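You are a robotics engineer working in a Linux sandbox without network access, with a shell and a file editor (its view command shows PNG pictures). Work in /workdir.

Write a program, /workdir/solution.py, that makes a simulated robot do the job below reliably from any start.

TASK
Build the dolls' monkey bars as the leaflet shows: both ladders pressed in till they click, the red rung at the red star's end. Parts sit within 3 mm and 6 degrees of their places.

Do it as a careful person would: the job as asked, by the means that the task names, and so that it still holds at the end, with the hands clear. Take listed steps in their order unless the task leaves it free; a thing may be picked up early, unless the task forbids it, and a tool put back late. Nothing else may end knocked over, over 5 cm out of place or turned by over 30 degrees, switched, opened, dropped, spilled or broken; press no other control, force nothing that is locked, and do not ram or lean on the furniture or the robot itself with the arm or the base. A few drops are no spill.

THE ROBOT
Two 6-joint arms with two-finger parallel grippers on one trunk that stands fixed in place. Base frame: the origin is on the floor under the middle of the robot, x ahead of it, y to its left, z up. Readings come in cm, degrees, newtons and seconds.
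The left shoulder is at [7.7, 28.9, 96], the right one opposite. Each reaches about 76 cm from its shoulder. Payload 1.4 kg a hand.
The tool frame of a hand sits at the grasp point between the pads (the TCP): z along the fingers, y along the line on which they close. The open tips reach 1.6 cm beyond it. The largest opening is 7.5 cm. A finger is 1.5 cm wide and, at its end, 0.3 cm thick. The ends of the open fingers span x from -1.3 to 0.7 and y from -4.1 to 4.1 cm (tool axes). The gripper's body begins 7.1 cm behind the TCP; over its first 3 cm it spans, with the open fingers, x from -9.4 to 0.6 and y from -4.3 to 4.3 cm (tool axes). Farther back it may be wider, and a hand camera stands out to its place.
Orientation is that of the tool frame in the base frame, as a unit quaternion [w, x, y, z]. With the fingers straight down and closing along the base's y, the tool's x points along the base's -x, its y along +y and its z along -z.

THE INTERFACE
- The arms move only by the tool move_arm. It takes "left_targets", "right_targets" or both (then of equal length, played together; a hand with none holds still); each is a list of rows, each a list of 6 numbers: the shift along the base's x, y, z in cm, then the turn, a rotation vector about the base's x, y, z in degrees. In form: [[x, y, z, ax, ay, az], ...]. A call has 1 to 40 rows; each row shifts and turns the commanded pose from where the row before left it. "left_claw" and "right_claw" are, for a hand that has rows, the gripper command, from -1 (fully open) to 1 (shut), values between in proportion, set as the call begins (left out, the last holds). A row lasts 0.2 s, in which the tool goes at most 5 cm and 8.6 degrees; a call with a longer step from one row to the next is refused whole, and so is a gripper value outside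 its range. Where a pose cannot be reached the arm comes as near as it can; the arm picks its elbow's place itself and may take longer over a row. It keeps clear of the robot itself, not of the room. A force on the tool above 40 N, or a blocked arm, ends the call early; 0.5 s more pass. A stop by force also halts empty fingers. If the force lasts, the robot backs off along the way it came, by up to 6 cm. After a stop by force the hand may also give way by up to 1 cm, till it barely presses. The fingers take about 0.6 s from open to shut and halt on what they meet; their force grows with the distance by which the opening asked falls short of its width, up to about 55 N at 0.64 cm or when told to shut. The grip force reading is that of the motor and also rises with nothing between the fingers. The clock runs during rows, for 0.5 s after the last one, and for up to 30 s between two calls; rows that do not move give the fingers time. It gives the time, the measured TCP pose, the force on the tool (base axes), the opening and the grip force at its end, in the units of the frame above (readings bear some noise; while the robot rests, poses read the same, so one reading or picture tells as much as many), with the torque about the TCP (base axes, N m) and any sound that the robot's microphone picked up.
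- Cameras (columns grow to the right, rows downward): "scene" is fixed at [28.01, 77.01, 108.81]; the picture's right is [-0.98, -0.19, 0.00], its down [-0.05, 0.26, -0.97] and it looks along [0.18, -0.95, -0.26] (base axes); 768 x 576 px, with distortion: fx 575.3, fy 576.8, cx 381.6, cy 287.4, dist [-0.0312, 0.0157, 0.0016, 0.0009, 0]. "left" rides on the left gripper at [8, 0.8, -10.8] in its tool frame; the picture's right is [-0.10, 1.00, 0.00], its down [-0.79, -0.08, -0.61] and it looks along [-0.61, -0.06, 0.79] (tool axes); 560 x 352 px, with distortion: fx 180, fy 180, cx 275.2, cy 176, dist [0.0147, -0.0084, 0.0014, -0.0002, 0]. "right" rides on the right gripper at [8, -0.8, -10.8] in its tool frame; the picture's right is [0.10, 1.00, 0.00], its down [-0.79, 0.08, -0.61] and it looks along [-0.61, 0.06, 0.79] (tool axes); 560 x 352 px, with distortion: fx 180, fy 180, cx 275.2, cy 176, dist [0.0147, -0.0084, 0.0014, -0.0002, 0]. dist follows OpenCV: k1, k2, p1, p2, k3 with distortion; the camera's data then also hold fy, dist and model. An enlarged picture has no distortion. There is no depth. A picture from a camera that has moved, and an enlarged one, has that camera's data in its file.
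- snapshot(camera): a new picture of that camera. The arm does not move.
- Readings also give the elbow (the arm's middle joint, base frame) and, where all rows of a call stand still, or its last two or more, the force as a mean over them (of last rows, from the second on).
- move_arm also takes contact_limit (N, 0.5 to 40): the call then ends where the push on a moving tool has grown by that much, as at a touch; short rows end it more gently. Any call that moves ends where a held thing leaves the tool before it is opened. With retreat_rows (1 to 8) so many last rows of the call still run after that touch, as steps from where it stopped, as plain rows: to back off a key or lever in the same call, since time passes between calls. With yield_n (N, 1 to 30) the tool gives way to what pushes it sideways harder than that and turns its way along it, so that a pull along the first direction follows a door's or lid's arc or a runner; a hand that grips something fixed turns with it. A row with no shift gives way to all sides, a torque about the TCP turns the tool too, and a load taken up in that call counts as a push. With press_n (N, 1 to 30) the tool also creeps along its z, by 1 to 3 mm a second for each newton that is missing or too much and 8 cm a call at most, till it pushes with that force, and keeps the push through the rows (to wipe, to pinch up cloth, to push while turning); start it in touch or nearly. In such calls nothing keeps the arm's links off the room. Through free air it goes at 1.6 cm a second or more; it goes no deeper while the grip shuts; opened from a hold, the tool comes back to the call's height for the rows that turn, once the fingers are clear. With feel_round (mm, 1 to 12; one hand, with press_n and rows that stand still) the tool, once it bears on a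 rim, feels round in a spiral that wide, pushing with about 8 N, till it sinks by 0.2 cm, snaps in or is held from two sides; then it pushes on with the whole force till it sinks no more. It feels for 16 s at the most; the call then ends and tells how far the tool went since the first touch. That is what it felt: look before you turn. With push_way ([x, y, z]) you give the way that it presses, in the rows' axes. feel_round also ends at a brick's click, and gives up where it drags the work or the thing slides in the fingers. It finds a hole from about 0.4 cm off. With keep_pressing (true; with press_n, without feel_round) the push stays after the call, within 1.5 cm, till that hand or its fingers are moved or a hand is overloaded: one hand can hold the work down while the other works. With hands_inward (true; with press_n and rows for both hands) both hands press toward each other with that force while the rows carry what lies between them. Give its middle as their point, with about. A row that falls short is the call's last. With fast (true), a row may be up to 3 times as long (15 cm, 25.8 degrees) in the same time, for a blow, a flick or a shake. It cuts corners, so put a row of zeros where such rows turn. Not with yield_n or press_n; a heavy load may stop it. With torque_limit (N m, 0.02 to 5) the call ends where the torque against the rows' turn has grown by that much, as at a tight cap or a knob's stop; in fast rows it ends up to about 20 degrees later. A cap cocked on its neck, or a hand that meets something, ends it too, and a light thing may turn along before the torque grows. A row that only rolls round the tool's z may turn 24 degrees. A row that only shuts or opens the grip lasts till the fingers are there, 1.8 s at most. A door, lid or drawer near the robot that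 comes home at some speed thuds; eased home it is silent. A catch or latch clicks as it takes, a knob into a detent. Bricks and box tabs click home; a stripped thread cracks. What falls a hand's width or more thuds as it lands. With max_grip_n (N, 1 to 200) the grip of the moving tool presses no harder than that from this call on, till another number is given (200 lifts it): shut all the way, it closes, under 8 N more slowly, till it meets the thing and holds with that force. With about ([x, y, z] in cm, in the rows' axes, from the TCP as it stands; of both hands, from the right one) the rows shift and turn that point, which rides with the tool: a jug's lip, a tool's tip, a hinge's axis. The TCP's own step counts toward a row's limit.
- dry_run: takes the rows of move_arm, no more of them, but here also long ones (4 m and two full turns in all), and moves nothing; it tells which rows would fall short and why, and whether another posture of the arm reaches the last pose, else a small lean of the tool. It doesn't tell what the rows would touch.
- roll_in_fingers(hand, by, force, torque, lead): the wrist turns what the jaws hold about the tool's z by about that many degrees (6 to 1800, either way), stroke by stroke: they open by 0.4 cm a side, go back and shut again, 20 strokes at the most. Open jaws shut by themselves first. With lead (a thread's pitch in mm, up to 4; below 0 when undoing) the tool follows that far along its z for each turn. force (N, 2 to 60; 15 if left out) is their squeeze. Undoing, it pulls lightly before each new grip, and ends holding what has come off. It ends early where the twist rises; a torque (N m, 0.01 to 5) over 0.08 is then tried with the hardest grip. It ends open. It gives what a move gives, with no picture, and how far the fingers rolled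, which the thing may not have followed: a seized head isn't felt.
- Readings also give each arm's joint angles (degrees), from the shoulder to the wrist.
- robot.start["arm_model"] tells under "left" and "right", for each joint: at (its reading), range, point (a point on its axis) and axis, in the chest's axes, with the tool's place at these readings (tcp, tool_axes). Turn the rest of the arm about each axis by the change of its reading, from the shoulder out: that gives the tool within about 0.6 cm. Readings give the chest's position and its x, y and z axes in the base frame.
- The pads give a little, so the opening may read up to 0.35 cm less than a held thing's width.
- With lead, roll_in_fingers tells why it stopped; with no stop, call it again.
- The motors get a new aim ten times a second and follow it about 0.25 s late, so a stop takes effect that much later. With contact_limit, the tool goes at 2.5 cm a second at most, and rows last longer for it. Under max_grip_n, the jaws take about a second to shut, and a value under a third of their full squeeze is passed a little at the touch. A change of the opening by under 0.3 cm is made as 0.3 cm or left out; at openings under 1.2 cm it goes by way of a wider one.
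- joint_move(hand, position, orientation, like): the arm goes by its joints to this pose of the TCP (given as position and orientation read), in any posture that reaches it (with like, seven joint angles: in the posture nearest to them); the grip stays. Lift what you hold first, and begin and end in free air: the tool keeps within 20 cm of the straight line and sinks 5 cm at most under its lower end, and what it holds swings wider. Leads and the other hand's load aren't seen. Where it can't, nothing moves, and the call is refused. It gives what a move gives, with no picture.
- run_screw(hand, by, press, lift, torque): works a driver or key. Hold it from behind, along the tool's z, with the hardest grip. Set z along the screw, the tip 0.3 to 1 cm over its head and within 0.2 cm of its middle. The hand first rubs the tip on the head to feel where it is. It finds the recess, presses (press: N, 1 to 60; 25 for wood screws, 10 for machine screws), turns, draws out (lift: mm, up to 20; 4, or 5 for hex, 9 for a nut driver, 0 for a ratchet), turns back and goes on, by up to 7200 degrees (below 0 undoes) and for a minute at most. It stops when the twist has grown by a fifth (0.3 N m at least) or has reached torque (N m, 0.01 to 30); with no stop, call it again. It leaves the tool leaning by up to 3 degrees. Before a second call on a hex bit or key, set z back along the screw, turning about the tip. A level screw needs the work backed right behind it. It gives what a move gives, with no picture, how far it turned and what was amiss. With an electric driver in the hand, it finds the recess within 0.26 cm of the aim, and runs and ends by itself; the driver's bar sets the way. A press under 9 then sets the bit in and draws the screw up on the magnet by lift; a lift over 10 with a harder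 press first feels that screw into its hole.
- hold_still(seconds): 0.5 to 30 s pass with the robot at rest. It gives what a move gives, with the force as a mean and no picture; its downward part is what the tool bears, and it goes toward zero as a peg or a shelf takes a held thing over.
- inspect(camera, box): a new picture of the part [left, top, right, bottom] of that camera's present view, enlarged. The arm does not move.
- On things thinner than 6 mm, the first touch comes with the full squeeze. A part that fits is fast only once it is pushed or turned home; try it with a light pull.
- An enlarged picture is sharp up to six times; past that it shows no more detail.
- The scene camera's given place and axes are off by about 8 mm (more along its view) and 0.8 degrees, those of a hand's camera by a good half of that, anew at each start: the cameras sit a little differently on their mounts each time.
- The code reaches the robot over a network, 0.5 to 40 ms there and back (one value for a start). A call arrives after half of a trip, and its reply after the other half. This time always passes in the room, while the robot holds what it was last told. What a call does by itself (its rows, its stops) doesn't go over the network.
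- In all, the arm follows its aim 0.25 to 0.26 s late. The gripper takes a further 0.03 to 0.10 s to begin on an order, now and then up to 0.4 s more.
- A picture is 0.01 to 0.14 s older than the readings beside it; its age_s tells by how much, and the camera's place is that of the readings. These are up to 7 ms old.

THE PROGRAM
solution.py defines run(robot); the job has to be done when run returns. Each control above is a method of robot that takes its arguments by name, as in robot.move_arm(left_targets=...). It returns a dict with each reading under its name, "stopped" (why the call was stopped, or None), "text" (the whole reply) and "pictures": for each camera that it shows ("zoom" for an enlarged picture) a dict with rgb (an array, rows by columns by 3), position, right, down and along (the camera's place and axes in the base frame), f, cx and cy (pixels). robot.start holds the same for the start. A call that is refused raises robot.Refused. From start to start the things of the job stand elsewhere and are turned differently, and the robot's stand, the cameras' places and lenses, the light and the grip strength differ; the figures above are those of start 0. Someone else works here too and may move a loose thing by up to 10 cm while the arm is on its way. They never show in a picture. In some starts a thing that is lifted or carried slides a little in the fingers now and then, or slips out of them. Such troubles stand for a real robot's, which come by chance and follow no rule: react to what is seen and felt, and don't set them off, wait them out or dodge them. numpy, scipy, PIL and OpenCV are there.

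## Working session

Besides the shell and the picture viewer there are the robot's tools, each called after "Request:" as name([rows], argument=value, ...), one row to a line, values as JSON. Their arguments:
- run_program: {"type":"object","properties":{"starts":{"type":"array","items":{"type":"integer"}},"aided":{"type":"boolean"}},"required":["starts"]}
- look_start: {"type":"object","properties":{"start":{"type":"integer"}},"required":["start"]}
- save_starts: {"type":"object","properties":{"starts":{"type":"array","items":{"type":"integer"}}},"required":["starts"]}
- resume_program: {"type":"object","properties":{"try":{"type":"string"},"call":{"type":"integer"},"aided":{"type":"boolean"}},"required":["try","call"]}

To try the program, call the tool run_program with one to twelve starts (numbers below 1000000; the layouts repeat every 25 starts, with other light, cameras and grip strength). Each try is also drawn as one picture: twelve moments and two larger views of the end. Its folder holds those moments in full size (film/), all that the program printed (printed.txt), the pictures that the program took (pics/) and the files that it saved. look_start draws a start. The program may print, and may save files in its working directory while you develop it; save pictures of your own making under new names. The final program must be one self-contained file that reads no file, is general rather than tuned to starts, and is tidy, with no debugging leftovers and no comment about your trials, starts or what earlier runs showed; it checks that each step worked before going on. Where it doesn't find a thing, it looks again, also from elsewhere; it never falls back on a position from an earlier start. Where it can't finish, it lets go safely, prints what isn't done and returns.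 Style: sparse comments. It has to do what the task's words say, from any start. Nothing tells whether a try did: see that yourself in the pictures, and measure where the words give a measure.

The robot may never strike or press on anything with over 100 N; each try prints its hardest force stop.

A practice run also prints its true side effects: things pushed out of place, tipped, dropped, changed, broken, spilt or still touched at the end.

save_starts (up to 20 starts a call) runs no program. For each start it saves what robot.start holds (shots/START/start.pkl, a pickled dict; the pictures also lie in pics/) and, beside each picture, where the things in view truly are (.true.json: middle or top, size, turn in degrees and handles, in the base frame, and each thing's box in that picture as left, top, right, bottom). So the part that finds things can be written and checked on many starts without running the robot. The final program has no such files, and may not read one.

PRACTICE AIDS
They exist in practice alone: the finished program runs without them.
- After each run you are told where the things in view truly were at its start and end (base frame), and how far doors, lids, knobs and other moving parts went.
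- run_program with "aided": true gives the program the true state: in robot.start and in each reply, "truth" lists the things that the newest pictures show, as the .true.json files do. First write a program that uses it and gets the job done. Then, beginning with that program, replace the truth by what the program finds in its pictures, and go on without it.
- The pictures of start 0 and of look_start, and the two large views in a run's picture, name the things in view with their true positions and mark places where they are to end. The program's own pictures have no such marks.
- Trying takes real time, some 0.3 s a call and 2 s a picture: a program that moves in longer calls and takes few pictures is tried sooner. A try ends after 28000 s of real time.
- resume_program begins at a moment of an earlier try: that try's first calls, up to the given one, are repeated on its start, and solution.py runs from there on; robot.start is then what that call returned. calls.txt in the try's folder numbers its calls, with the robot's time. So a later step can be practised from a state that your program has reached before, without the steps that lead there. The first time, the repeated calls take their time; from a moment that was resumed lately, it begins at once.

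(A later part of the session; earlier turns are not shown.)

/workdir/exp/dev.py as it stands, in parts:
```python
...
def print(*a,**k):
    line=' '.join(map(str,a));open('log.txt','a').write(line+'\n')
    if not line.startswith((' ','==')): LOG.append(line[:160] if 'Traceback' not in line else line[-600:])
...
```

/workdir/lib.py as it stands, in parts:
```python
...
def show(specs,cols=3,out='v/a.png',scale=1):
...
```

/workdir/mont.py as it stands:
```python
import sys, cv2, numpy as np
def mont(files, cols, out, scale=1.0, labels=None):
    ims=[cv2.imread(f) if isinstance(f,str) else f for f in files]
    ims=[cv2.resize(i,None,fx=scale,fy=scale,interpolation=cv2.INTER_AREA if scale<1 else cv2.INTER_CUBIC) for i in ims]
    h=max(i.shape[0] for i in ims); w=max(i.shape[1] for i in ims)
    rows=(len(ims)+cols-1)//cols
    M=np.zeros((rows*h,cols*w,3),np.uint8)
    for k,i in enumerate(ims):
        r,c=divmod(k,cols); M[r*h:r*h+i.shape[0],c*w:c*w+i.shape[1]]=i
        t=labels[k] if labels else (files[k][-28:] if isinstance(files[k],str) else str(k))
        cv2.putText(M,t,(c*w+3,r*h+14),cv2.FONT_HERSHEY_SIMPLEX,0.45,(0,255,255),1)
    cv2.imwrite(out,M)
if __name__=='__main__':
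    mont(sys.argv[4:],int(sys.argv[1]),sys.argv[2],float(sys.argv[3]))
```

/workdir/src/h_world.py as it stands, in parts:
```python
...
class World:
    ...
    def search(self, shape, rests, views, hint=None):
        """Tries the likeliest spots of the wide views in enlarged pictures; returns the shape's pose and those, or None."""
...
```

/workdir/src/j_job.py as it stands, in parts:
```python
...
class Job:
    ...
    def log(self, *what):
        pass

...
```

```bash
cd /workdir && cat src/j_job.py; cat exp/dev.py; cat lib.py ed.py ctx.sh mk.sh
```

```text
# ---------------------------------------------------------------- the job

FLEX, NEAR, SEATED = 0.04, 0.3, 0.28
PUSHES = (3, 6, 9, 12, 15, 18, 21, 23, 25, 27)
TRIES = 8


class Job:
    def __init__(self, robot):
        self.rig = Rig(robot)
        self.world = World(self.rig)
        self.setbacks = collections.Counter()

    def build(self):
        world = self.world
        while True:
            place = next((place for place in world.places if place.part is None), None)
            if self.setbacks[place] >= TRIES:
                return
            try:
                if not world.places:
                    world.survey()
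                elif place:
                    self.advance(place)
                elif self.inspect():
                    return
            except Setback as setback:
                print(f'{place.name if place else "looking"}: {setback}')
                self.setbacks[place] += 1
                self.back_off()

    def advance(self, place):
        """Makes the next transfer toward filling a place."""
        world, holding = self.world, [arm for arm in self.rig.arms if arm.load]
        if not holding and len(world.known()) < len(world.parts):
            world.find()
        transfer = self.go_on(holding[0], place) if holding else self.choose(place)
        if transfer is None:
            for part in world.loose(place.name) if not holding else ():
                world.lose(part)
            raise Setback('no way was found to bring it there')
        self.note(transfer)
        if not holding:
            self.pick(transfer)
        if transfer.place:
            self.mount(transfer)
        else:
            self.setbacks[place] += 0.5
            self.set_down(transfer)

    def go_on(self, arm, place):
        """A transfer for a part that is still in the hand: every other time it is set down to be taken anew."""
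        world, part, grasp = self.world, arm.load, copy.copy(arm.grasp)
        world.look(arm, part, [apply(arm.T @ arm.hold, part.shape.corners)])
        grasp.T, part.T = inv(arm.hold), arm.T @ arm.hold
        ways, own = [(0, arm, grasp)], next(step for step in world.places if step.name == part.name and not step.part)
        direct = deliver(part, ways, place.pose(), world.obstacles([part]), place) if own is place else None
        return direct if direct and int(self.setbacks[place]) % 2 else stopover(world, part, ways, own) or direct

    def choose(self, place):
        """The next transfer, or None. A rail behind the base is fetched before the build shuts it in."""
        world = self.world
        for rail in world.loose('rail') if self.setbacks[place] < 3 else ():
            if rail.T[0, 3] > world.base.T[0, 3]:
                ahead = [(step.pose(), LADDER.bounds) for step in world.places[:2] if not step.part]
                transfer = plan(world, rail, place if place.name == 'rail' else world.places[2], ahead)
                if transfer and transfer.place in (None, place):
                    return transfer
        return cheapest(plan(world, part, place) for part in world.loose(place.name))

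    def sight(self, arm, part, grasp):
        """Looks at a loose part; returns the tool pose that takes it."""
        expected = part.T
        found = self.world.look(arm, part, [apply(part.T, part.shape.corners)])
        self.log('sight', arm, part, gap(expected, part.T))
        if not found or np.abs(part.misfit(expected)).max() > 1.5:
            self.world.lose(part)
            raise Setback(f'the {part.name} is no longer where it was')
        return arm.drift @ part.T @ grasp.T

    def approach(self, arm, part, grasp):
        """Looks at a part from a distance and aslant, then brings the open fingers before it."""
        world, tool, room = self.world, part.T @ grasp.T, self.world.room(arm)
        pivot = pose(part.middle())
        outposts = [arm.posture(pivot @ turn(z=by) @ inv(pivot) @ grasp.clear(tool, 7)) for by in part.slants]
        outpost = next((q for q in outposts if q is not None and room(q) > 0.5), None)
        if outpost is not None:
            world.move(arm, outpost)
            tool = self.sight(arm, part, grasp)
        world.move(arm, arm.posture(grasp.clear(tool, HOVER)))

    def pick(self, transfer):
        world, (part, arm, grasp) = self.world, transfer[1:4]
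        arm.grip(grasp.opening)
        self.approach(arm, part, grasp)
        tool, tips = self.sight(arm, part, grasp), np.array([[0, -1, 1], [0, 1, 1]])
        arm.grasp = grasp
        arm.line(grasp.clear(tool))
        tool = self.sight(arm, part, grasp)
        arm.settle(grasp.clear(tool), tips, (0.08, 0.15, 1.0))
        arm.line(tool)
        arm.settle(tool, tips, (0.12, 0.12, 1.5), 3)
        arm.grip(0)
        print('   closed', arm.opening, gap(tool, arm.T))
        if abs(arm.opening - grasp.width + 0.12) > 0.35:
            raise Setback(f'the fingers missed the {part.name}')
        arm.load, arm.hold, start = part, inv(arm.T) @ tool @ inv(grasp.T), arm.T
        for height in (1.2, LIFT):
            arm.line(raised(start, height))
        world.lifted(part)
        before = arm.hold
        found = world.look(arm, part, [apply(arm.T @ arm.hold, part.shape.corners)])
        self.log('lifted', arm, part, gap(before, arm.hold))
        if not found and arm.empty():
            raise Setback(f'the {part.name} did not come along')

    def aim(self, transfer):
        """Looks at the held part and its place with both cameras; returns the tool pose that seats it."""
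        _, part, arm, _, _, twin, place = transfer
        goal, before = place.pose(), arm.hold
        whole = np.vstack([apply(T, part.shape.corners) for T in (goal, arm.T @ arm.hold)])
        found = self.world.look(arm, part, [apply(goal, points) for points in part.details] + [whole], True)
        self.log('aim', arm, part, gap(before, arm.hold), place)
        if not found:
            raise Setback(f'the held {part.name} was not seen')
        return arm.drift @ place.pose() @ twin @ inv(arm.hold)

    def line_up(self, transfer, bias):
        """Brings the held part to just above its place; returns the tool pose that seats it."""
        part, arm = transfer.part, transfer.arm
        for _ in range(5):
            tool = moved(self.aim(transfer), bias)
            keys = apply(arm.hold, part.keys)
            off = apply(arm.T, keys) - apply(raised(tool, part.entry), keys)
            close = off[:, 2].max() < 1.6 and np.abs(off[:, :2]).max() < 0.7
            there = off[:, 2].max() < NEAR + 0.3 and np.abs(off[:, :2]).max() < 0.25
            if not there:
                arm.line(raised(tool, part.entry + (NEAR if close else 1.0)))
            if close:
                print('   settle', arm.settle(raised(tool, part.entry + NEAR), keys, (part.leeway, 0.15, 1.0)))
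            if there:
                return tool
        raise Setback(f'the {part.name} could not be lined up')

    def insert(self, transfer, tool, on_rim):
        """Lowers the part and presses it home; on the rim of its place it is pressed with on_rim at most."""
        part, arm = transfer.part, transfer.arm
        lag, trim, force = arm.lag.copy(), np.zeros(6), 0
        for height in np.linspace(part.entry, 0, round(part.entry / 0.6) + 1)[1:]:
            arm.line(raised(tool, height))
            print('   down', round(height, 2), gap(tool, arm.T), arm.force)
            if arm.T[2, 3] - tool[2, 3] > max(height + 1.1, part.entry - 0.3):
                break
        for harder in PUSHES:
            height = arm.T[2, 3] - tool[2, 3] + FLEX * force
            home = self.rig.clicked if part.clicks else height < 0.2
            if home or harder > min(part.force, on_rim if height > part.entry - 0.35 else math.inf):
                break
            force = harder
            try:
                arm.push(tool, apply(arm.hold, part.keys.mean(0)), force, trim)
            except Setback:
                break
            print('   push', force, gap(tool, arm.T), arm.force, self.rig.clicked)
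            trim += 0.6 * gap(arm.T, tool) * [1, 1, 0, 1, 1, 1]
        if force:
            arm.push(tool, np.zeros(3), 0, np.zeros(6))
        arm.lag = lag

    def mount(self, transfer):
        world, (_, part, arm, grasp, _, twin, place) = self.world, transfer
        tool = place.pose() @ twin @ inv(arm.hold)
        world.move(arm, arm.posture(raised(tool, part.entry + HOVER)))
        ends = np.vstack([apply(place.pose(), part.keys + [0, 0, part.entry + up]) for up in (0.2, 1.5)])
        world.watch(arm, ends, [arm.q, arm.posture(tool), arm.posture(grasp.clear(tool, HOVER))])
        bias, self.rig.clicked = np.zeros(3), False
        for attempt in range(6):
            self.insert(transfer, self.line_up(transfer, bias), part.force * (0.35 if attempt < 3 else 1))
            tool = self.aim(transfer)
            off = part.misfit(place.pose())
            if off[:, 2].max() < SEATED and (self.rig.clicked or not part.clicks):
                break
            arm.line(raised(tool, part.entry + NEAR))
            if part.clicks and arm.T[2, 3] - tool[2, 3] < 0.5 and off[:, 2].max() < SEATED:
                arm.push(tool, np.zeros(3), 0, np.zeros(6))
                break
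            bias = np.clip(bias - 0.6 * off[:2].mean(0) * [1, 1, 0], -0.1, 0.1)
        else:
            raise Setback(f'the {part.name} would not go in')
        self.release(arm)
        if not self.check(arm, part, place):
            raise Setback(f'the {part.name} does not sit in its place')

    def release(self, arm):
        grasp, tool, arm.load = arm.grasp, arm.T, None
        arm.grip(grasp.opening)
        arm.line(grasp.clear(tool))
        arm.line(grasp.clear(tool, HOVER))
        arm.grasp = None

    def check(self, arm, part, place):
        """Looks whether a part sits in a place, and notes it."""
        found = self.world.look(arm, part, [apply(part.T, part.shape.corners)], True)
        self.log('check', arm, part, part.misfit(place.pose()).ravel(), place)
        seated = found and np.linalg.norm(part.misfit(place.pose()), axis=1).max() < SEATED
        part.place, place.part = (place, part) if seated else (None, None)
        if not found:
            self.world.lose(part)
        return seated

    def set_down(self, transfer):
        world, (_, part, arm, _, goal, twin, _) = self.world, transfer
        world.move(arm, arm.posture(raised(goal @ twin @ inv(arm.hold), LIFT)))
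        world.look(arm, part, [apply(arm.T @ arm.hold, part.shape.corners)])
        tool = goal @ twin @ inv(arm.hold)
        arm.line(raised(tool, 0.6))
        arm.settle(raised(tool, 0.6), apply(arm.hold, part.keys), (0.4, 0.15, 1.0), 3)
        arm.line(tool)
        part.T = arm.T @ arm.hold
        self.release(arm)
        if not world.look(arm, part, [apply(part.T, part.shape.corners)]) or part.T[2, 2] < 0.95:
            world.lose(part)
        self.log('set down', arm, part, [])

    def back_off(self):
        """After a setback: lifts what is still held, or takes an empty hand off the part."""
        for arm in self.rig.arms:
            try:
                if arm.load and arm.empty():
                    arm.load.T = arm.T @ arm.hold
                    self.world.lifted(arm.load)
                    self.world.lose(arm.load)
                    arm.load = arm.grasp = None
                if arm.load:
                    arm.line(raised(arm.T, arm.load.entry + 1))
                elif arm.grasp:
                    self.release(arm)
            except Setback:
                arm.grasp = arm.grasp if arm.load else None

    def inspect(self):
        """Checks the finished build from both sides."""
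        world, middle = self.world, apply(self.world.base.T, (0, 0, 11))
        for arm in self.rig.arms:
            world.move(arm, arm.posture(arm.looking(middle + (-19, 19 * arm.side, 17), middle)))
        if all([self.check(self.rig.arms[0], place.part, place) for place in world.places]):
            return True
        raise Setback('a part has left its place')

    def let_go(self, arm):
        """Sets down what a hand still holds."""
        transfer = self.go_on(arm, None)
        if transfer:
            self.set_down(transfer)

    def finish(self):
        for arm in self.rig.arms:
            try:
                if arm.load:
                    self.let_go(arm)
                self.world.park(arm)
            except Setback as setback:
                print(f'the {arm.hand} arm is not parked: {setback}')
        missing = [place.name for place in self.world.places if place.part is None]
        print('Not done: ' + ', '.join(missing or ['everything']) if missing or not self.world.places else 'Done.')

    def log(self, *what):
        pass

    def note(self, *what):
        pass


def run(robot):
    job = Job(robot)
    job.build()
    job.finish()


import pickle,time,traceback
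np.set_printoptions(precision=2,suppress=True,linewidth=190)
def draw(view,bodies):
    im=np.ascontiguousarray((view.rgb[...,::-1]*255).astype('u1'))
    for b in bodies:
        s=contour(b,view,[o for o in bodies if o is not b],4.)
        if len(s)<3: continue
        e=Edges(b,view,s,.1);at=view.project(apply(b.T,e.local))[0]
        for a,h in zip(at,e.hits()): cv2.circle(im,tuple(np.round(a*8).astype(int)),6,(0,255,0) if h else (0,0,255),-1,cv2.LINE_AA,3)
    return im
N=[0]
def log(self,what,arm,part,d,place=None):
    N[0]+=1;W=self.world;bodies=[W.base]+W.known()
    print(f'  {N[0]} {what} {part.name} s{part.share:.2f}/{part.count} d',d,*(['off',part.misfit(place.pose())[:2].ravel()] if what=='aim' else []),'cams',*[f'{c.share:.2f}/{c.count}/{apart(c.T,c.anchor)[0]:.1f}' for c in {v.camera:v for v in W.views}])
    dump(f'look{N[0]:03d}.pkl',W.views,[(getattr(b,'name','base'),b.T) for b in bodies],what=what,part=bodies.index(part) if part in bodies else None)
def dump(f,views,bodies,**k):
    pickle.dump(dict(views=[dict(pic=dict(rgb=cv2.imencode('.jpg',(v.rgb*255).round().astype('u1'),[1,97])[1],f=v.f,cx=v.centre[0],cy=v.centre[1]),T=v.camera.T,anchor=v.camera.anchor,cover=cv2.imencode('.png',np.minimum(v.cover*4,255).astype('u1'))[1]) for v in views],bodies=bodies,**k),open(f,'wb'))
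Job.log=log
def note(self,t):
    print(f'== t{self.rig.robot.t:.0f} c{self.rig.robot.n}',t.part.name,t.arm.hand,'cost',round(t.cost,1),t.grasp.T[:3,3],'lean',round(angle(t.grasp.T[:3,2],-t.part.T[2,:3])),'w',t.grasp.width,'spin',round(angle(t.twin[:3,2],EZ)),'from',t.part.middle(),'' if t.place else ('stopover',t.goal[:3,3],round(heading(t.goal[:3,0]))))
Job.note=note
_survey=World.survey
def survey(W):
    _survey(W);print('  base',W.base.T[:3,3],round(heading(W.base.T[:3,0]),1),*[a.offsets for a in W.rig.arms])
World.survey=survey
_search=World.search
M=[0]
def search(W,shape,rests,views,hint=None):
    V=[];cv=W.close_views
    def spy(p):
        c=cv(p);V.extend(c);return c
    W.close_views=spy;R=_search(W,shape,rests,views,hint);del W.close_views;M[0]+=1;T=R and R[0]
    print('  search',M[0],shape.colour,len(shape.pieces),None if T is None else T[:3,3],*(['hue',round(hue_of(*R))] if R and len(shape.pieces)==4 else []))
    dump(f'search{M[0]:03d}.pkl',V[:12],[(getattr(b,'name','base'),b.T) for b in [W.base]+W.known()],T=T,colour=shape.colour,pieces=len(shape.pieces))
    return R
World.search=search
_find=World.find
def find(W,views=()):
    if views: dump('survey.pkl',views,[('base',W.base.T)])
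    _find(W,views)
World.find=find
class Spy:
    def __init__(s,r): s.r,s.start,s.n,s.t,s.Refused=r,r.start,0,0,r.Refused
    def inspect(s,**k): s.n+=1;return s.r.inspect(**k)
    def move_arm(s,**k):
        r=s.r.move_arm(**k);s.n+=1;s.t=r['t']
        odd=[l for l in r['text'].split('\n') if not l.startswith(('t:','left','right','chest'))]
        if r['stopped'] or odd: print('   !!',s.n,odd)
        return r
import builtins
LOG=[]
def print(*a,**k):
    line=' '.join(map(str,a));open('log.txt','a').write(line+'\n')
    if not line.startswith((' ','==')): LOG.append(line[:160] if 'Traceback' not in line else line[-600:])
def run(robot):
    t=time.time();job=Job(Spy(robot))
    try: job.build();job.finish()
    except Exception: print(traceback.format_exc())
    print('time',round(time.time()-t))
    builtins.print('\n'.join(LOG)[-900:])
import glob,pickle,time,sys
for f in sorted(glob.glob('/workdir/src/[a-z]_*.py')): exec(compile(open(f).read(),f,'exec'))
from mont import mont
np.set_printoptions(precision=2,suppress=True,linewidth=190)
class FakeRobot:
    def __init__(s,n=0): s.start=pickle.load(open(f'/workdir/shots/{n}/start.pkl','rb'))
def load_survey(f):
    d=pickle.load(open(f,'rb'));V=[]
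    for v in d['views']:
        w=View(v['pic'],Body(None,v['T'],CAMERA_PLAY));w.cover=v['cover'].astype('f4');V.append(w)
    return d,V
def draw(view,bodies,scale=1,screens=()):
    im=np.ascontiguousarray((view.rgb[...,::-1]*255).astype('u1'))
    im=cv2.resize(im,None,fx=scale,fy=scale,interpolation=cv2.INTER_CUBIC)
    for b in bodies:
        s=contour(b,view,[o for o in (*bodies,*screens) if o is not b],4.)
        if len(s)<3: continue
        e=Edges(b,view,s,.1);at=view.project(apply(b.T,e.local))[0]
        for a,h in zip(at,e.hits()): cv2.circle(im,tuple(np.round(((a+.5)*scale-.5)*8).astype(int)),6,(0,255,0) if h else (0,0,255),-1,cv2.LINE_AA,3)
    return im
def mkviews(L,freedom=None,key='T'):
    cams={};V=[]
    for v in L:
        if v['pic']['rgb'].ndim<3:
            v['pic']['rgb']=cv2.imdecode(v['pic']['rgb'],1);x=cv2.imdecode(v['cover'],0)/4.;x[x>63]=1e3;v['cover']=x
        c=cams.setdefault(v[key].tobytes(),Body(None,v[key],CAMERA_PLAY if freedom is None else freedom))
        w=View(v['pic'],c);w.cover=v['cover'].astype('f4');V.append(w)
    return V
def refit(make,P,free,scenes,rounds=(0.4,0.25,0.15,0.1,0.1,0.1)):
    "scenes: list of (bodies to reshape, other bodies, views)"
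    P=dict(P)
    for reach in rounds:
        sh=make(**P);ds=[make(**{**P,k:P[k]+.01}) for k in free];n=len(free);H=np.eye(n)/.3**2;g=np.zeros(n)
        for bodies,others,views in scenes:
            for b in bodies: b.shape=sh
            allb=bodies+others;fit(allb,views,(reach,))
            nodes=allb+list(dict.fromkeys(v.camera for v in views));N=6*len(nodes)+n;I=np.zeros((N,N));p=np.zeros(N)
            sl={x:np.arange(6*k,6*k+6)+n for k,x in enumerate(nodes)}
            for x,at in sl.items(): I[np.ix_(at,at)]=x.freedom;p[at]=x.freedom@gap(x.T,x.anchor)
            for b in allb:
              for v in views:
                s=contour(b,v,[o for o in allb if o is not b],4.)
                if len(s)<3: continue
                e=Edges(b,v,s,reach);w=max(e.reach*.4,e.grain);off,wt,J=e.residuals(w)
                Js=np.array([(J[:,:3]*((d.between(s)-e.local)@b.T[:3,:3].T)).sum(1)/.01 for d in ds]).T if b in bodies else np.zeros((len(s),n))
                car=np.vstack([lever(b.T[:3,3]-v.camera.T[:3,3]),np.eye(6)[3:]]);A=np.hstack([Js,J,-J@car]);at=np.r_[np.arange(n),sl[b],sl[v.camera]]
                wt=wt/(1.5*w)**2;I[np.ix_(at,at)]+=A.T@(A*wt[:,None]);p[at]+=A.T@(off*wt)
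            K=I[:n,n:]@np.linalg.inv(I[n:,n:]);H+=I[:n,:n]-K@I[n:,:n];g+=p[:n]-K@p[n:]
        st=np.linalg.solve(H,g)
        for k,x in zip(free,st): P[k]+=x
        print(reach,' '.join(f'{k}={P[k]:.3f}' for k in free),'share',np.array([b.share for s in scenes for b in s[0]]))
    print('sd',np.sqrt(np.diag(np.linalg.inv(H))).round(3).tolist())
    return P
def load_look(f):
    d=pickle.load(open(f,'rb'));V=mkviews(d['views'])
    B=[]
    for n,T in d['bodies']:
        b=Body({'base':BASE,'ladder':LADDER,'rail':RAIL}.get(n) or rung_shape(n.split()[0] if n.split()[0] in HUES else 'warm'),T,FIXED if n=='base' else play(.3,2));b.name=n;B.append(b)
    return B,V

def show_looks(run,ns,cols=3,out='v/a.png',which=None):
    ims,L=[],[]
    for n in ns:
        B,V=load_look(f'/workdir/runs/{run}/look{n:03d}.pkl')
        for k,v in enumerate(V):
            if which is None or k in which: ims.append(draw(v,B));L.append(f'{n}.{k}')
    mont(ims,cols,out,labels=L)
def show(specs,cols=3,out='v/a.png',scale=1):
    ims,L=[],[]
    for run,name,which in specs:
        f=f'/workdir/runs/{run}/'+(f'look{name:03d}' if isinstance(name,int) else name)+'.pkl'
        B,V=load_look(f);d=pickle.load(open(f,'rb'))
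        if d.get('T') is not None: B=B+[Body(LADDER_PAIR if d['pieces']==20 else {'purple':LADDER,'white':RAIL}.get(d['colour']) or rung_shape(d['colour']),d['T'])]
        for k,v in enumerate(V):
            if which is None or k in which: ims.append(draw(v,B,scale));L.append(f'{run[-7:]} {name}.{k}')
    mont(ims,cols,out,labels=L)
def sub(f,a,b):
    import glob
    f=glob.glob(f'/workdir/src/{f}_*.py')[0] if len(f)==1 else f
    s=open(f).read(); assert s.count(a)==1,(f,s.count(a),a); open(f,'w').write(s.replace(a,b))
def between(f,a,b,new):
    "replace from the start of a up to (not including) b; b None = end"
    import glob
    f=glob.glob(f'/workdir/src/{f}_*.py')[0] if len(f)==1 else f
    s=open(f).read(); assert s.count(a)==1,(f,s.count(a),a)
    i=s.index(a); j=len(s) if b is None else s.index(b,i+1)
    open(f,'w').write(s[:i]+new+s[j:])
#!/bin/bash
# context of setbacks in a run
grep -nE -B${2:-5} -A${3:-1} '^[a-z].*: ' runs/$1/log.txt | cut -c1-${4:-170}
#!/bin/bash
cd /workdir; cat src/[a-z]_*.py $@ > solution.py; python3 -m py_compile solution.py
```

```bash
cd /workdir && ls runs | tail -12; grep -n "" runs/020_start24/log.txt | sed -n 1,200p | grep -v " try " | cut -c1-190 | sed -n 1,150p
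```

```text
019_start12
019_start16
019_start19
019_start4
020_start17
020_start21
020_start22
020_start23
020_start24
020_start3
020_start5
020_start7
1:looking: the base was not found
3:  search 1 purple 20 [70.47 24.1  74.74]
5:  search 2 white 9 [42.58 16.26 74.9 ]
7:  search 3 white 9 [ 37.39 -11.58  74.92]
9:  search 4 warm 4 [ 50.44 -16.88  75.71] hue 26
11:  search 5 warm 4 [ 51.19 -17.08  74.79] hue 24
13:  search 6 warm 4 [ 51.2  -29.86  75.72] hue 3
15:  search 7 green 4 [ 50.72 -21.15  75.68] hue 87
17:  search 8 blue 4 [ 50.96 -25.61  75.71] hue -143
18:  base [56.26  1.57 75.2 ] 1.7 [ 1.06  0.14  0.72  3.73 -2.17  2.46] [ 1.73  0.26 -0.01 -0.99  1.79  0.75]
19:== t160 c139 ladder left cost 0.0 [ 0.8  -0.    7.67] lean 70 w 1.2 spin 0 from [72.19 27.02 82.69] 
20:  1 sight ladder s1.00/236 d [-0.28  0.48  0.05  0.32  0.26  0.27] cams 1.00/236/0.1
21:  2 sight ladder s0.95/176 d [-0.15  0.08  0.01  0.3  -0.15  0.42] cams 0.95/176/0.1
22:  3 sight ladder s0.96/180 d [ 0.03 -0.06  0.03  0.    0.17  0.02] cams 0.96/180/0.1
23:   closed 1.1 [-0.05 -0.08 -0.01 -0.23  0.16  0.18]
24:  4 lifted ladder s0.97/90 d [-0.1   0.04 -0.12 -0.93 -0.85  0.54] cams 0.97/90/0.0
25:  5 aim ladder s0.82/534 d [-0.   -0.17  0.15  2.54 -0.09  1.38] off [-0.17 -0.24  2.86 -0.17  0.05  2.91] cams 0.92/556/0.3 0.82/776/0.3
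26:  6 aim ladder s0.86/650 d [-0.01 -0.02  0.02  0.11 -0.03  0.01] off [-0.24  0.11  1.7  -0.24  0.15  1.75] cams 0.94/681/0.3 0.83/722/0.2
27:   settle 0.7859610751661865
28:  7 aim ladder s0.87/695 d [-0.   -0.03  0.01  0.27 -0.26 -0.55] off [ 0.04 -0.05  1.25  0.04 -0.03  1.22] cams 0.92/699/0.4 0.87/802/0.2
29:   settle 0.8711268615521383
30:   down 0.5 [ 0.1  -0.08  0.9  -0.3  -0.51  0.17] [-4.8  3.7  3. ]
31:   down 0.0 [ 0.05 -0.12  0.85 -0.13 -0.66  0.14] [-3.6  2.5  4.3]
32:   push 3 [-0.07 -0.23  0.65  0.12 -0.68  0.09] [-3.8  3.6  5.1] False
33:   push 6 [-0.13 -0.32  0.5   0.42 -0.81 -0.42] [-1.7  0.   9.7] False
34:   push 9 [-0.15 -0.35  0.31  0.34 -0.65 -0.53] [-4.5  4.2 13. ] False
35:  8 aim ladder s0.87/641 d [ 0.01 -0.01 -0.09  0.11  0.6  -0.38] off [ 0.1  -0.16  1.01  0.1  -0.18  0.97] cams 0.93/662/0.3 0.85/732/0.2
36:  9 aim ladder s0.88/632 d [-0.   -0.    0.01 -0.02 -0.02  0.09] off [-0.03 -0.18  1.   -0.03 -0.18  0.98] cams 0.90/630/0.5 0.86/727/0.2
37:   settle 0.6906855051400798
38:  10 aim ladder s0.85/681 d [ 0.01 -0.    0.01 -0.04 -0.01  0.18] off [-0.12  0.04  1.19 -0.12  0.04  1.18] cams 0.92/636/0.5 0.86/802/0.2
39:   settle 0.9100930787744078
40:   down 0.5 [ 0.12 -0.05  0.88 -0.41 -0.55 -0.05] [-2.9  3.6  1.4]
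41:   down 0.0 [ 0.09 -0.21  0.81 -0.32 -0.85  0.18] [-3.2  1.6  2.9]
42:   push 3 [-0.12 -0.39  0.55  0.07 -0.78 -0.13] [-0.6  0.1  6.1] False
43:   push 6 [-0.14 -0.44  0.38  0.09 -0.62 -0.4 ] [-1.2  0.9  8.2] False
44:   push 9 [-0.19 -0.48  0.19  0.18 -0.55 -0.7 ] [-3.  -0.3 12. ] False
45:   push 12 [-0.23 -0.42  0.   -0.25 -0.19 -0.7 ] [-2.6 -0.3 15.1] False
46:   push 15 [-0.34 -0.44 -0.23 -0.17  0.04 -0.81] [-2.3  0.8 17.2] False
47:   push 18 [-0.36 -0.44 -0.4  -0.08  0.08 -1.02] [-5.4  1.  19.6] False
48:   push 21 [-0.49 -0.39 -0.8   0.33  0.57 -1.15] [-7.2  0.9 23.5] False
49:   push 23 [-0.52 -0.37 -1.23  0.67  0.96 -1.14] [-6.8  2.2 26.3] False
50:   push 25 [-0.58 -0.3  -1.64  0.81  1.   -1.14] [-10.9   3.1  28.6] False
51:   push 27 [-0.53 -0.38 -1.76  0.71  0.95 -0.99] [-10.1   2.8  29. ] False
52:  11 aim ladder s0.85/628 d [ 0.09  0.01 -0.35  0.05  2.62 -0.38] off [ 0.01 -0.18  0.89  0.01 -0.22  1.  ] cams 0.93/657/0.3 0.84/720/0.2
53:  12 aim ladder s0.87/642 d [-0.01 -0.    0.02 -0.05 -0.01  0.19] off [-0.07 -0.09  1.02 -0.07 -0.08  1.04] cams 0.90/649/0.5 0.87/790/0.2
54:   settle 1.4365656701286196
55:   down 0.5 [-0.01 -0.15  0.73 -0.24 -0.57 -0.01] [ 0.6 -0.6  0.9]
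56:   down 0.0 [ 0.07 -0.11  0.71 -0.32 -0.65  0.06] [-4.   2.7  2.9]
57:   push 3 [-0.1  -0.3   0.53  0.06 -1.09 -0.32] [-0.5 -0.2  6.6] False
58:   push 6 [-0.11 -0.35  0.36 -0.04 -0.8  -0.52] [-0.3  0.   7.6] False
59:   push 9 [-0.13 -0.38  0.2  -0.16 -0.41 -0.48] [-1.   0.5 11. ] False
60:   push 12 [-0.2  -0.4  -0.04 -0.04 -0.04 -0.74] [-2.1 -0.1 14.8] False
61:   push 15 [-0.27 -0.42 -0.23 -0.05  0.05 -0.84] [-3.3  1.4 15.7] False
62:   push 18 [-0.3  -0.44 -0.42  0.08  0.41 -0.88] [-3.8  1.6 20. ] False
63:   push 21 [-0.4  -0.36 -0.79  0.56  0.79 -0.97] [-5.7  2.  23.9] False
64:   push 23 [-0.44 -0.39 -1.08  0.59  0.57 -0.87] [-5.   1.2 24.9] False
65:   push 25 [-0.54 -0.28 -1.62  0.56  0.59 -0.95] [-7.8  2.8 26.6] False
66:   push 27 [-0.53 -0.26 -1.77  0.59  0.52 -0.99] [-9.7  2.6 29.5] False
67:  13 aim ladder s0.86/626 d [ 0.06  0.02 -0.23 -0.07  1.85  0.11] off [ 0.04 -0.15  0.95  0.04 -0.19  0.98] cams 0.94/656/0.4 0.84/723/0.2
68:  14 aim ladder s0.88/703 d [-0.01  0.01 -0.01 -0.15 -0.02  0.41] off [ 0.03 -0.    1.13  0.03 -0.01  1.13] cams 0.94/669/0.5 0.86/810/0.2
69:   settle 0.9196785969230695
70:   down 0.5 [ 0.02 -0.11  0.71 -0.12 -0.42  0.07] [-2.7  1.9  2.4]
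71:   down 0.0 [ 0.13 -0.09  0.7  -0.22 -0.67  0.19] [-1.8  1.   4. ]
72:   push 3 [-0.07 -0.33  0.52  0.01 -0.63 -0.27] [-1.   1.5  6.5] False
73:   push 6 [-0.07 -0.3   0.35  0.13 -0.65 -0.36] [-1.6  1.5  8.9] False
74:   push 9 [-0.11 -0.33  0.19  0.19 -0.61 -0.54] [-3.  -0.6 11.3] False
75:   push 12 [-0.17 -0.31 -0.05  0.22 -0.39 -0.66] [-3.1  0.6 14.9] False
76:   push 15 [-0.25 -0.33 -0.24  0.06 -0.25 -0.81] [-2.7  1.1 17.5] False
77:   push 18 [-0.29 -0.36 -0.46  0.03  0.17 -0.85] [-3.2  1.9 20.2] False
78:   push 21 [-0.4  -0.31 -0.8   0.24  0.57 -0.92] [-5.1  2.7 22.6] False
79:   push 23 [-0.42 -0.3  -1.14  0.42  0.83 -0.9 ] [-7.5  1.7 24.9] False
80:   push 25 [-0.5  -0.23 -1.62  0.7   0.95 -0.87] [-8.5  3.1 26.9] False
81:   push 27 [-0.53 -0.26 -1.73  0.65  0.71 -0.81] [-9.1  2.8 29.7] False
82:  15 aim ladder s0.87/624 d [ 0.05 -0.   -0.23  0.13  1.84 -0.56] off [ 0.06 -0.14  0.96  0.06 -0.19  0.97] cams 0.94/649/0.4 0.85/722/0.2
83:  16 aim ladder s0.89/635 d [-0.    0.    0.04 -0.21  0.09  0.32] off [-0.24 -0.24  1.06 -0.24 -0.2   1.12] cams 0.94/638/0.5 0.85/714/0.2
84:   settle 0.749215561272454
85:  17 aim ladder s0.88/679 d [-0.01 -0.02  0.01  0.11 -0.1   0.08] off [-0.17 -0.05  1.39 -0.17  0.    1.38] cams 0.94/665/0.5 0.85/783/0.2
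86:   settle 0.8122646160439104
87:   down 0.5 [ 0.04 -0.17  0.81 -0.78 -0.4   0.  ] [-1.9  2.9  1.1]
88:   down 0.0 [ 0.07 -0.1   0.78 -0.37 -1.03  0.49] [-3.3  2.2  2.3]
89:   push 3 [-0.13 -0.37  0.57 -0.26 -1.09 -0.07] [-1.6  0.6  5.8] False
90:   push 6 [-0.13 -0.35  0.38 -0.23 -0.93 -0.21] [-0.9  0.4  8.5] False
91:   push 9 [-0.15 -0.39  0.22 -0.24 -0.75 -0.44] [-1.3 -1.4 11.4] False
92:   push 12 [-0.21 -0.38 -0.01  0.03 -0.26 -0.54] [-2.5 -0.2 13.2] False
93:   push 15 [-0.25 -0.44 -0.22 -0.17  0.18 -1.03] [-2.5  0.  15.9] False
94:   push 18 [-0.31 -0.42 -0.44 -0.12  0.4  -1.11] [-3.8  0.3 19.5] False
95:   push 21 [-0.44 -0.39 -0.79  0.29  0.69 -1.2 ] [-7.3  2.1 22.9] False
96:   push 23 [-0.47 -0.36 -1.13  0.52  0.75 -1.23] [-6.8  0.7 25.2] False
97:   push 25 [-0.53 -0.33 -1.62  0.86  0.85 -1.19] [-8.5  2.6 27.3] False
98:   push 27 [-0.45 -0.37 -1.75  0.86  0.61 -0.89] [-8.   1.3 29.5] False
99:  18 aim ladder s0.84/601 d [ 0.06  0.01 -0.39  0.1   2.64 -0.36] off [ 0.03 -0.17  0.92  0.03 -0.22  0.99] cams 0.90/605/0.4 0.85/724/0.2
100:  19 aim ladder s0.88/680 d [-0.    0.01  0.04 -0.21  0.08  0.37] off [-0.13  0.02  1.17 -0.13  0.01  1.18] cams 0.93/628/0.5 0.86/804/0.2
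101:   settle 0.912015906042298
102:   down 0.5 [-0.02 -0.1   0.74 -0.66 -0.4   0.04] [-1.2  0.6  3. ]
103:   down 0.0 [ 0.07 -0.12  0.73 -0.16 -0.82  0.05] [-3.8  4.1  3.8]
104:   push 3 [ 0.07 -0.12  0.53 -0.28 -0.94  0.04] [-1.7  0.3  6.3] False
105:   push 6 [-0.13 -0.35  0.38 -0.22 -0.83 -0.38] [ 0.4 -1.   8.8] False
106:   push 9 [-0.15 -0.37  0.21 -0.23 -0.68 -0.53] [ 0.6 -0.8 10.6] False
107:   push 12 [-0.2  -0.38 -0.05 -0.05 -0.19 -0.65] [-0.9  0.6 13.7] False
108:   push 15 [-0.25 -0.41 -0.2  -0.14 -0.19 -0.78] [-3.1  0.1 16.4] False
109:   push 18 [-0.33 -0.39 -0.47 -0.14 -0.02 -0.94] [-2.1  0.9 19.2] False
110:   push 21 [-0.42 -0.35 -0.79  0.08  0.4  -1.07] [-3.4  0.4 21.7] False
111:   push 23 [-0.42 -0.39 -1.    0.49  0.75 -0.94] [-6.5  2.7 24.9] False
112:   push 25 [-0.5  -0.31 -1.58  0.71  0.89 -0.98] [-5.7  1.3 25.2] False
113:   push 27 [-0.52 -0.31 -1.73  0.63  0.54 -1.05] [-9.8  3.7 28.4] False
114:  20 aim ladder s0.85/596 d [ 0.03 -0.02 -0.27  0.21  1.81 -0.41] off [ 0.08 -0.15  0.98  0.09 -0.2   0.97] cams 0.90/588/0.3 0.86/732/0.2
115:ladder: the ladder would not go in
116:ladder: no way was found to bring it there
117:ladder: no way was found to bring it there
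118:ladder: no way was found to bring it there
119:ladder: no way was found to bring it there
120:ladder: no way was found to bring it there
121:ladder: no way was found to bring it there
122:ladder: no way was found to bring it there
123:Not done: ladder, ladder, rail, rail, red rung, orange rung, yellow rung, green rung, blue rung
124:time 440
```

```bash
cd /workdir && ls . exp; grep -l "feel_round" -r exp *.py old* 2>/dev/null; grep -h "feel_round" runs/*/calls.txt | cut -c1-250 | head -5
```

```text
.:
__pycache__
an2.py
cal1.py
cal2.py
cal3.py
cal4.py
cal5.py
cal6.py
cal7.py
cal8.py
cal_base.pkl
ctx.sh
dev.py
ed.py
exp
geo0.py
hues.py
layouts.py
lib.py
mk.sh
mont.py
old_c_see.py
old_g_world.py
pics
rect.py
runs
shapes_dev.py
shots
show.py
solution.py
src
start0
t.py
t2.py
t_plan.py
v

exp:
base.py
dev.py
e1.py
e2.py
e3.py
e4.py
e5.py
lad.py
s1.py
s2.py
```

```bash
cd /workdir && python3 -c "
from lib import *
show([('020_start24',8,[0,2]),('020_start24',14,[0,2]),('020_start24',15,[0,2])],2,scale=1)
"
```

```text
(no output)
```

View /workdir/v/a.png

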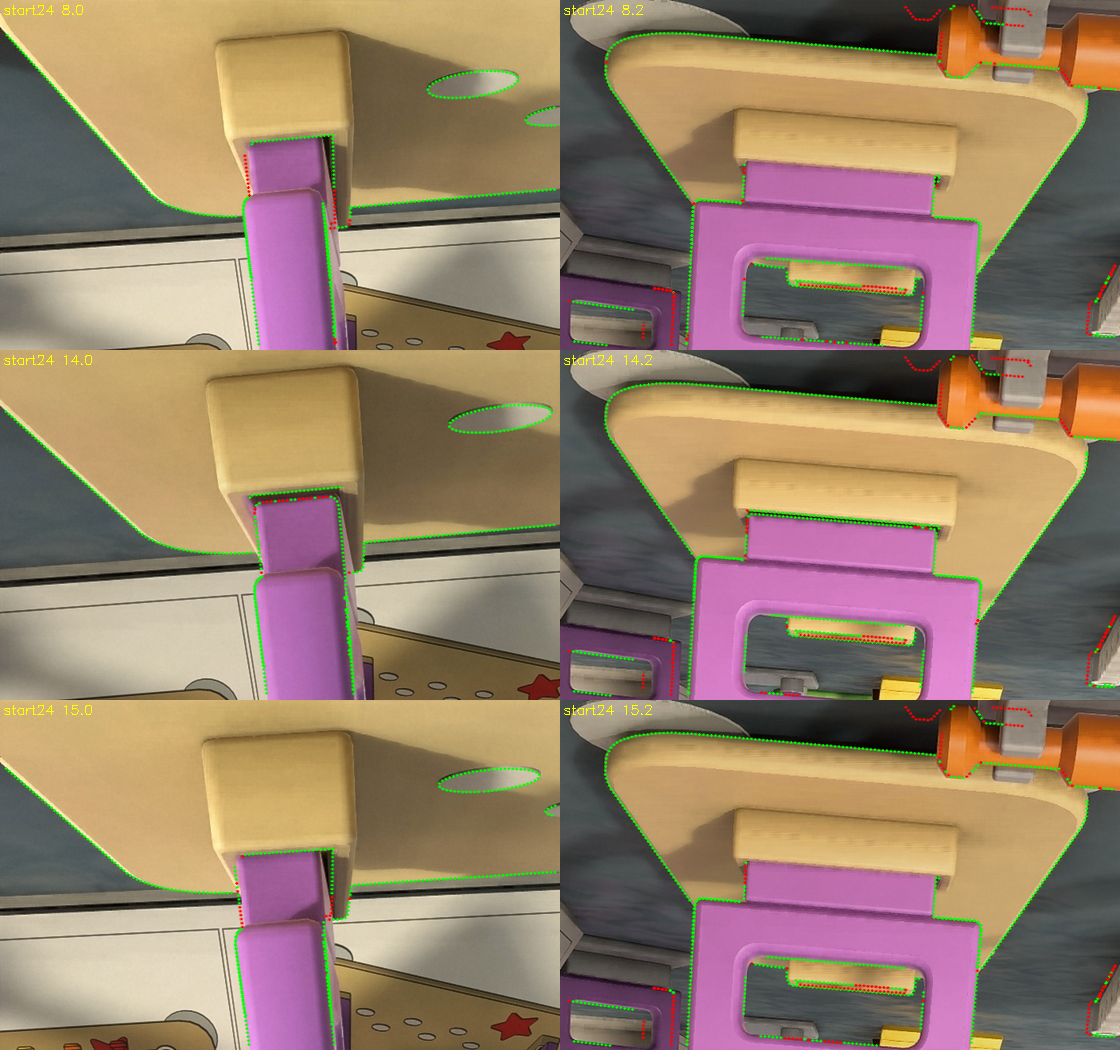

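```bash
cd /workdir && for r in 018_start1 018_start2 018_start6 019_start4 019_start12 019_start16 019_start19 020_start3 020_start5 020_start7 020_start17 020_start21 020_start22 020_start23; do echo "### $r"; python3 - <<E
import re
on=False;out=[]
for l in open('runs/$r/log.txt'):
    if l.startswith('=='):
        on=l.split()[3]=='ladder'
        if on: out.append('\n '+l.split()[4]+':')
    elif on:
        if ' aim ' in l:
            o=[float(x) for x in re.search(r'off \[(.*?)\]',l).group(1).split()]
            last='[%.2f %.2f %.2f]'%((o[0]+o[3])/2,(o[1]+o[4])/2,(o[2]+o[5])/2)
            if out[-1].startswith('['): out.append(last) if len(out)<2 or not out[-2].startswith('[') else out.__setitem__(-1,last)
            else: out.append(last)
        elif l.startswith('   down'):
            out.append('d'+re.search(r'\[(.*?)\]',l).group(1).split()[2])
        elif l.startswith('   push'):
            out.append(l.split()[1]+('!' if 'True' in l else ''))
print(' '.join(out).strip('\n'))
E
done
```

```text
### 018_start1
 left: [-0.08 0.17 2.93] [0.02 -0.05 0.98] d0.45 d0.11 3 6 9 12 15! [-0.01 0.02 -0.01] 
 left: [0.15 -0.03 2.98] [0.07 -0.07 1.29] d0.58 d0.11 3 6 9 12 15 18 21! [0.01 0.04 0.02]
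### 018_start2
 left: [0.01 -0.05 3.56] [-0.11 0.08 1.52] d0.65 d-0.01 3 6 9 12 15 18! [0.01 0.00 0.02] 
 left: [-0.02 -0.01 3.44] [-0.05 -0.08 1.23] d0.92 d0.87 3 6! [0.01 0.00 0.03]
### 018_start6
 right: [0.05 -0.06 3.22] [-0.10 -0.13 1.10] d0.83 d0.75 3 6 9 [0.04 0.03 0.85] [0.06 0.04 1.19] d0.77 d0.7 3 6 9 [0.10 -0.09 0.90] [-0.14 -0.13 0.96] d0.38 d0.05 3 6 9 12 15! [-0.01 -0.04 -0.01] 
 right: [0.71 -0.04 3.12] [0.09 0.17 1.33] d0.87 d0.85 3 6! [-0.00 0.04 -0.07]
### 019_start4
 left: 
 left: [-0.31 0.22 3.04] [-0.05 -0.07 1.10] d0.63 d0.11 3 6 9 12 15 18! [0.01 -0.03 0.02] 
 left: [-0.17 -0.14 4.46] [-0.19 0.06 1.05] d0.91 d0.87 3 6 9! [0.05 0.07 0.01]
### 019_start12
 left: [-0.26 0.05 3.27] [0.01 0.01 1.18] d0.62 d0.12 3 6 9 12 15 18 21! [0.00 -0.06 0.03] 
 left: [-0.13 0.10 3.17] [0.03 0.04 1.28] d0.56 d0.13 3 6 9 12 15 18 21! [0.01 0.01 0.03]
### 019_start16
 left: 
 left: [0.24 0.30 3.41] [-0.00 0.15 1.02] d0.66 d0.01 3 6 9 12 15! [0.01 -0.03 0.04] 
 left: [0.19 0.04 3.38] [0.06 0.10 1.41] d0.45 d0.13 3 6 9 12 15! [0.01 -0.01 0.04]
### 019_start19
 right: [0.15 0.11 3.00] [-0.01 0.02 1.12] d0.54 d0.08 3 6 9 12! [0.02 -0.04 0.01] 
 left: [0.08 -0.09 2.97] [-0.01 -0.01 1.21] d0.52 d0.09 3 6 9 12! [0.00 0.02 0.03]
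### 020_start3
 left: [0.00 0.10 3.05] [-0.00 -0.08 1.19] d0.5 d0.13 3 6 9 12 15 18 21! [-0.00 -0.03 0.01] 
 left: [-0.33 -0.04 3.13] [-0.02 0.01 1.21] d1.04 d0.99 3 6 9 [0.86 -0.33 1.21] [-0.26 0.13 1.22] d0.65 d0.12 3 6 9 12 15 18 21! [0.01 0.01 0.02]
### 020_start5
 left: [0.15 0.14 3.25] [-0.03 0.01 1.21] d0.84 d0.81 3 6! [-0.00 -0.02 0.01] 
 left: [0.16 -0.03 3.33] [-0.08 -0.00 1.12] d0.95 d0.9 3 6 9 [0.18 -0.10 1.01] [-0.03 0.01 1.00] d0.88 d0.84 3 6 9! [0.00 0.05 0.03]
### 020_start7
 left: [0.02 0.17 3.26] [-0.09 -0.04 0.99] d1. d0.99 3 6 9 [0.48 -0.41 1.15] [-0.05 0.04 0.98] d0.75 d0.73 3 6 9 12 15! [0.02 0.04 0.00] 
 left: [0.03 0.27 3.51] [-0.07 -0.09 1.14] d0.52 d0.12 3 6 9 12! [0.02 0.03 0.03]
### 020_start17
 left: [0.04 -0.17 3.33] [0.01 0.04 1.33] d0.95 d0.91 3 6 9 [-0.08 -0.16 0.19] 
 left: [-0.00 -0.01 0.01] d-0.17 d-0.13 3 6 9 12 15 18 21 23 25 27 [0.00 -0.01 0.01] 
 left: [-0.06 0.06 3.20] [0.05 0.03 1.23] d0.85 d0.79 3 6 9 [0.05 -0.03 0.88] [0.14 -0.03 1.25] d0.82 d0.78 3 6 9 [0.13 -0.03 0.95] [0.01 0.04 1.21] d0.79 d0.73 3 6 9! [0.01 0.01 0.04]
### 020_start21
 left: [0.33 -0.06 3.18] [-0.06 0.10 1.06] d0.53 d0.12 3 6 9 12 15 18! [-0.00 -0.03 0.01]
### 020_start22
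 left: [-0.39 -0.24 3.24] [0.03 0.01 1.12] d1.16 d1. 3 6 9 [0.42 -0.59 1.16] [-0.06 0.00 0.91] d0.81 d0.7 3 6 9 12! [0.01 0.02 0.01] 
 left: [-0.11 -0.11 3.23] [0.00 0.10 1.04] d0.87 d0.82 3 6 9 [0.10 0.06 0.90] [-0.10 0.10 0.93] d0.81 d0.71 3 6 9! [0.01 0.07 0.01]
### 020_start23
 left: [-0.17 0.04 3.41] [-0.00 0.04 1.27] d0.42 d0.12 3 6 9 12! [0.00 -0.04 0.02] 
 left: [-0.86 0.24 3.17] [0.01 -0.01 1.24] d0.99 d0.91 3 6 9 [0.79 -0.42 1.17] [-0.22 -0.11 1.39] d0.77 d0.72 3! [0.05 0.11 0.01]
```

```bash
cd /workdir && ls runs/020_start24 | grep -v "^look\|^search"; cat runs/020_start24/printed.txt | tail -30 | cut -c1-200; sed -n '150,153p' runs/020_start24/calls.txt | cut -c1-300
```

```text
calls.txt
film
film.png
log.txt
pics
printed.txt
solution.py
survey.pkl
looking: the base was not found
ladder: the ladder would not go in
ladder: no way was found to bring it there
ladder: no way was found to bring it there
ladder: no way was found to bring it there
ladder: no way was found to bring it there
ladder: no way was found to bring it there
ladder: no way was found to bring it there
ladder: no way was found to bring it there
Not done: ladder, ladder, rail, rail, red rung, orange rung, yellow rung, green rung, blue rung
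time 440
150 173.9 s move_arm
151 175.4 s move_arm
152 176.9 s move_arm
153 177.0 s inspect
```

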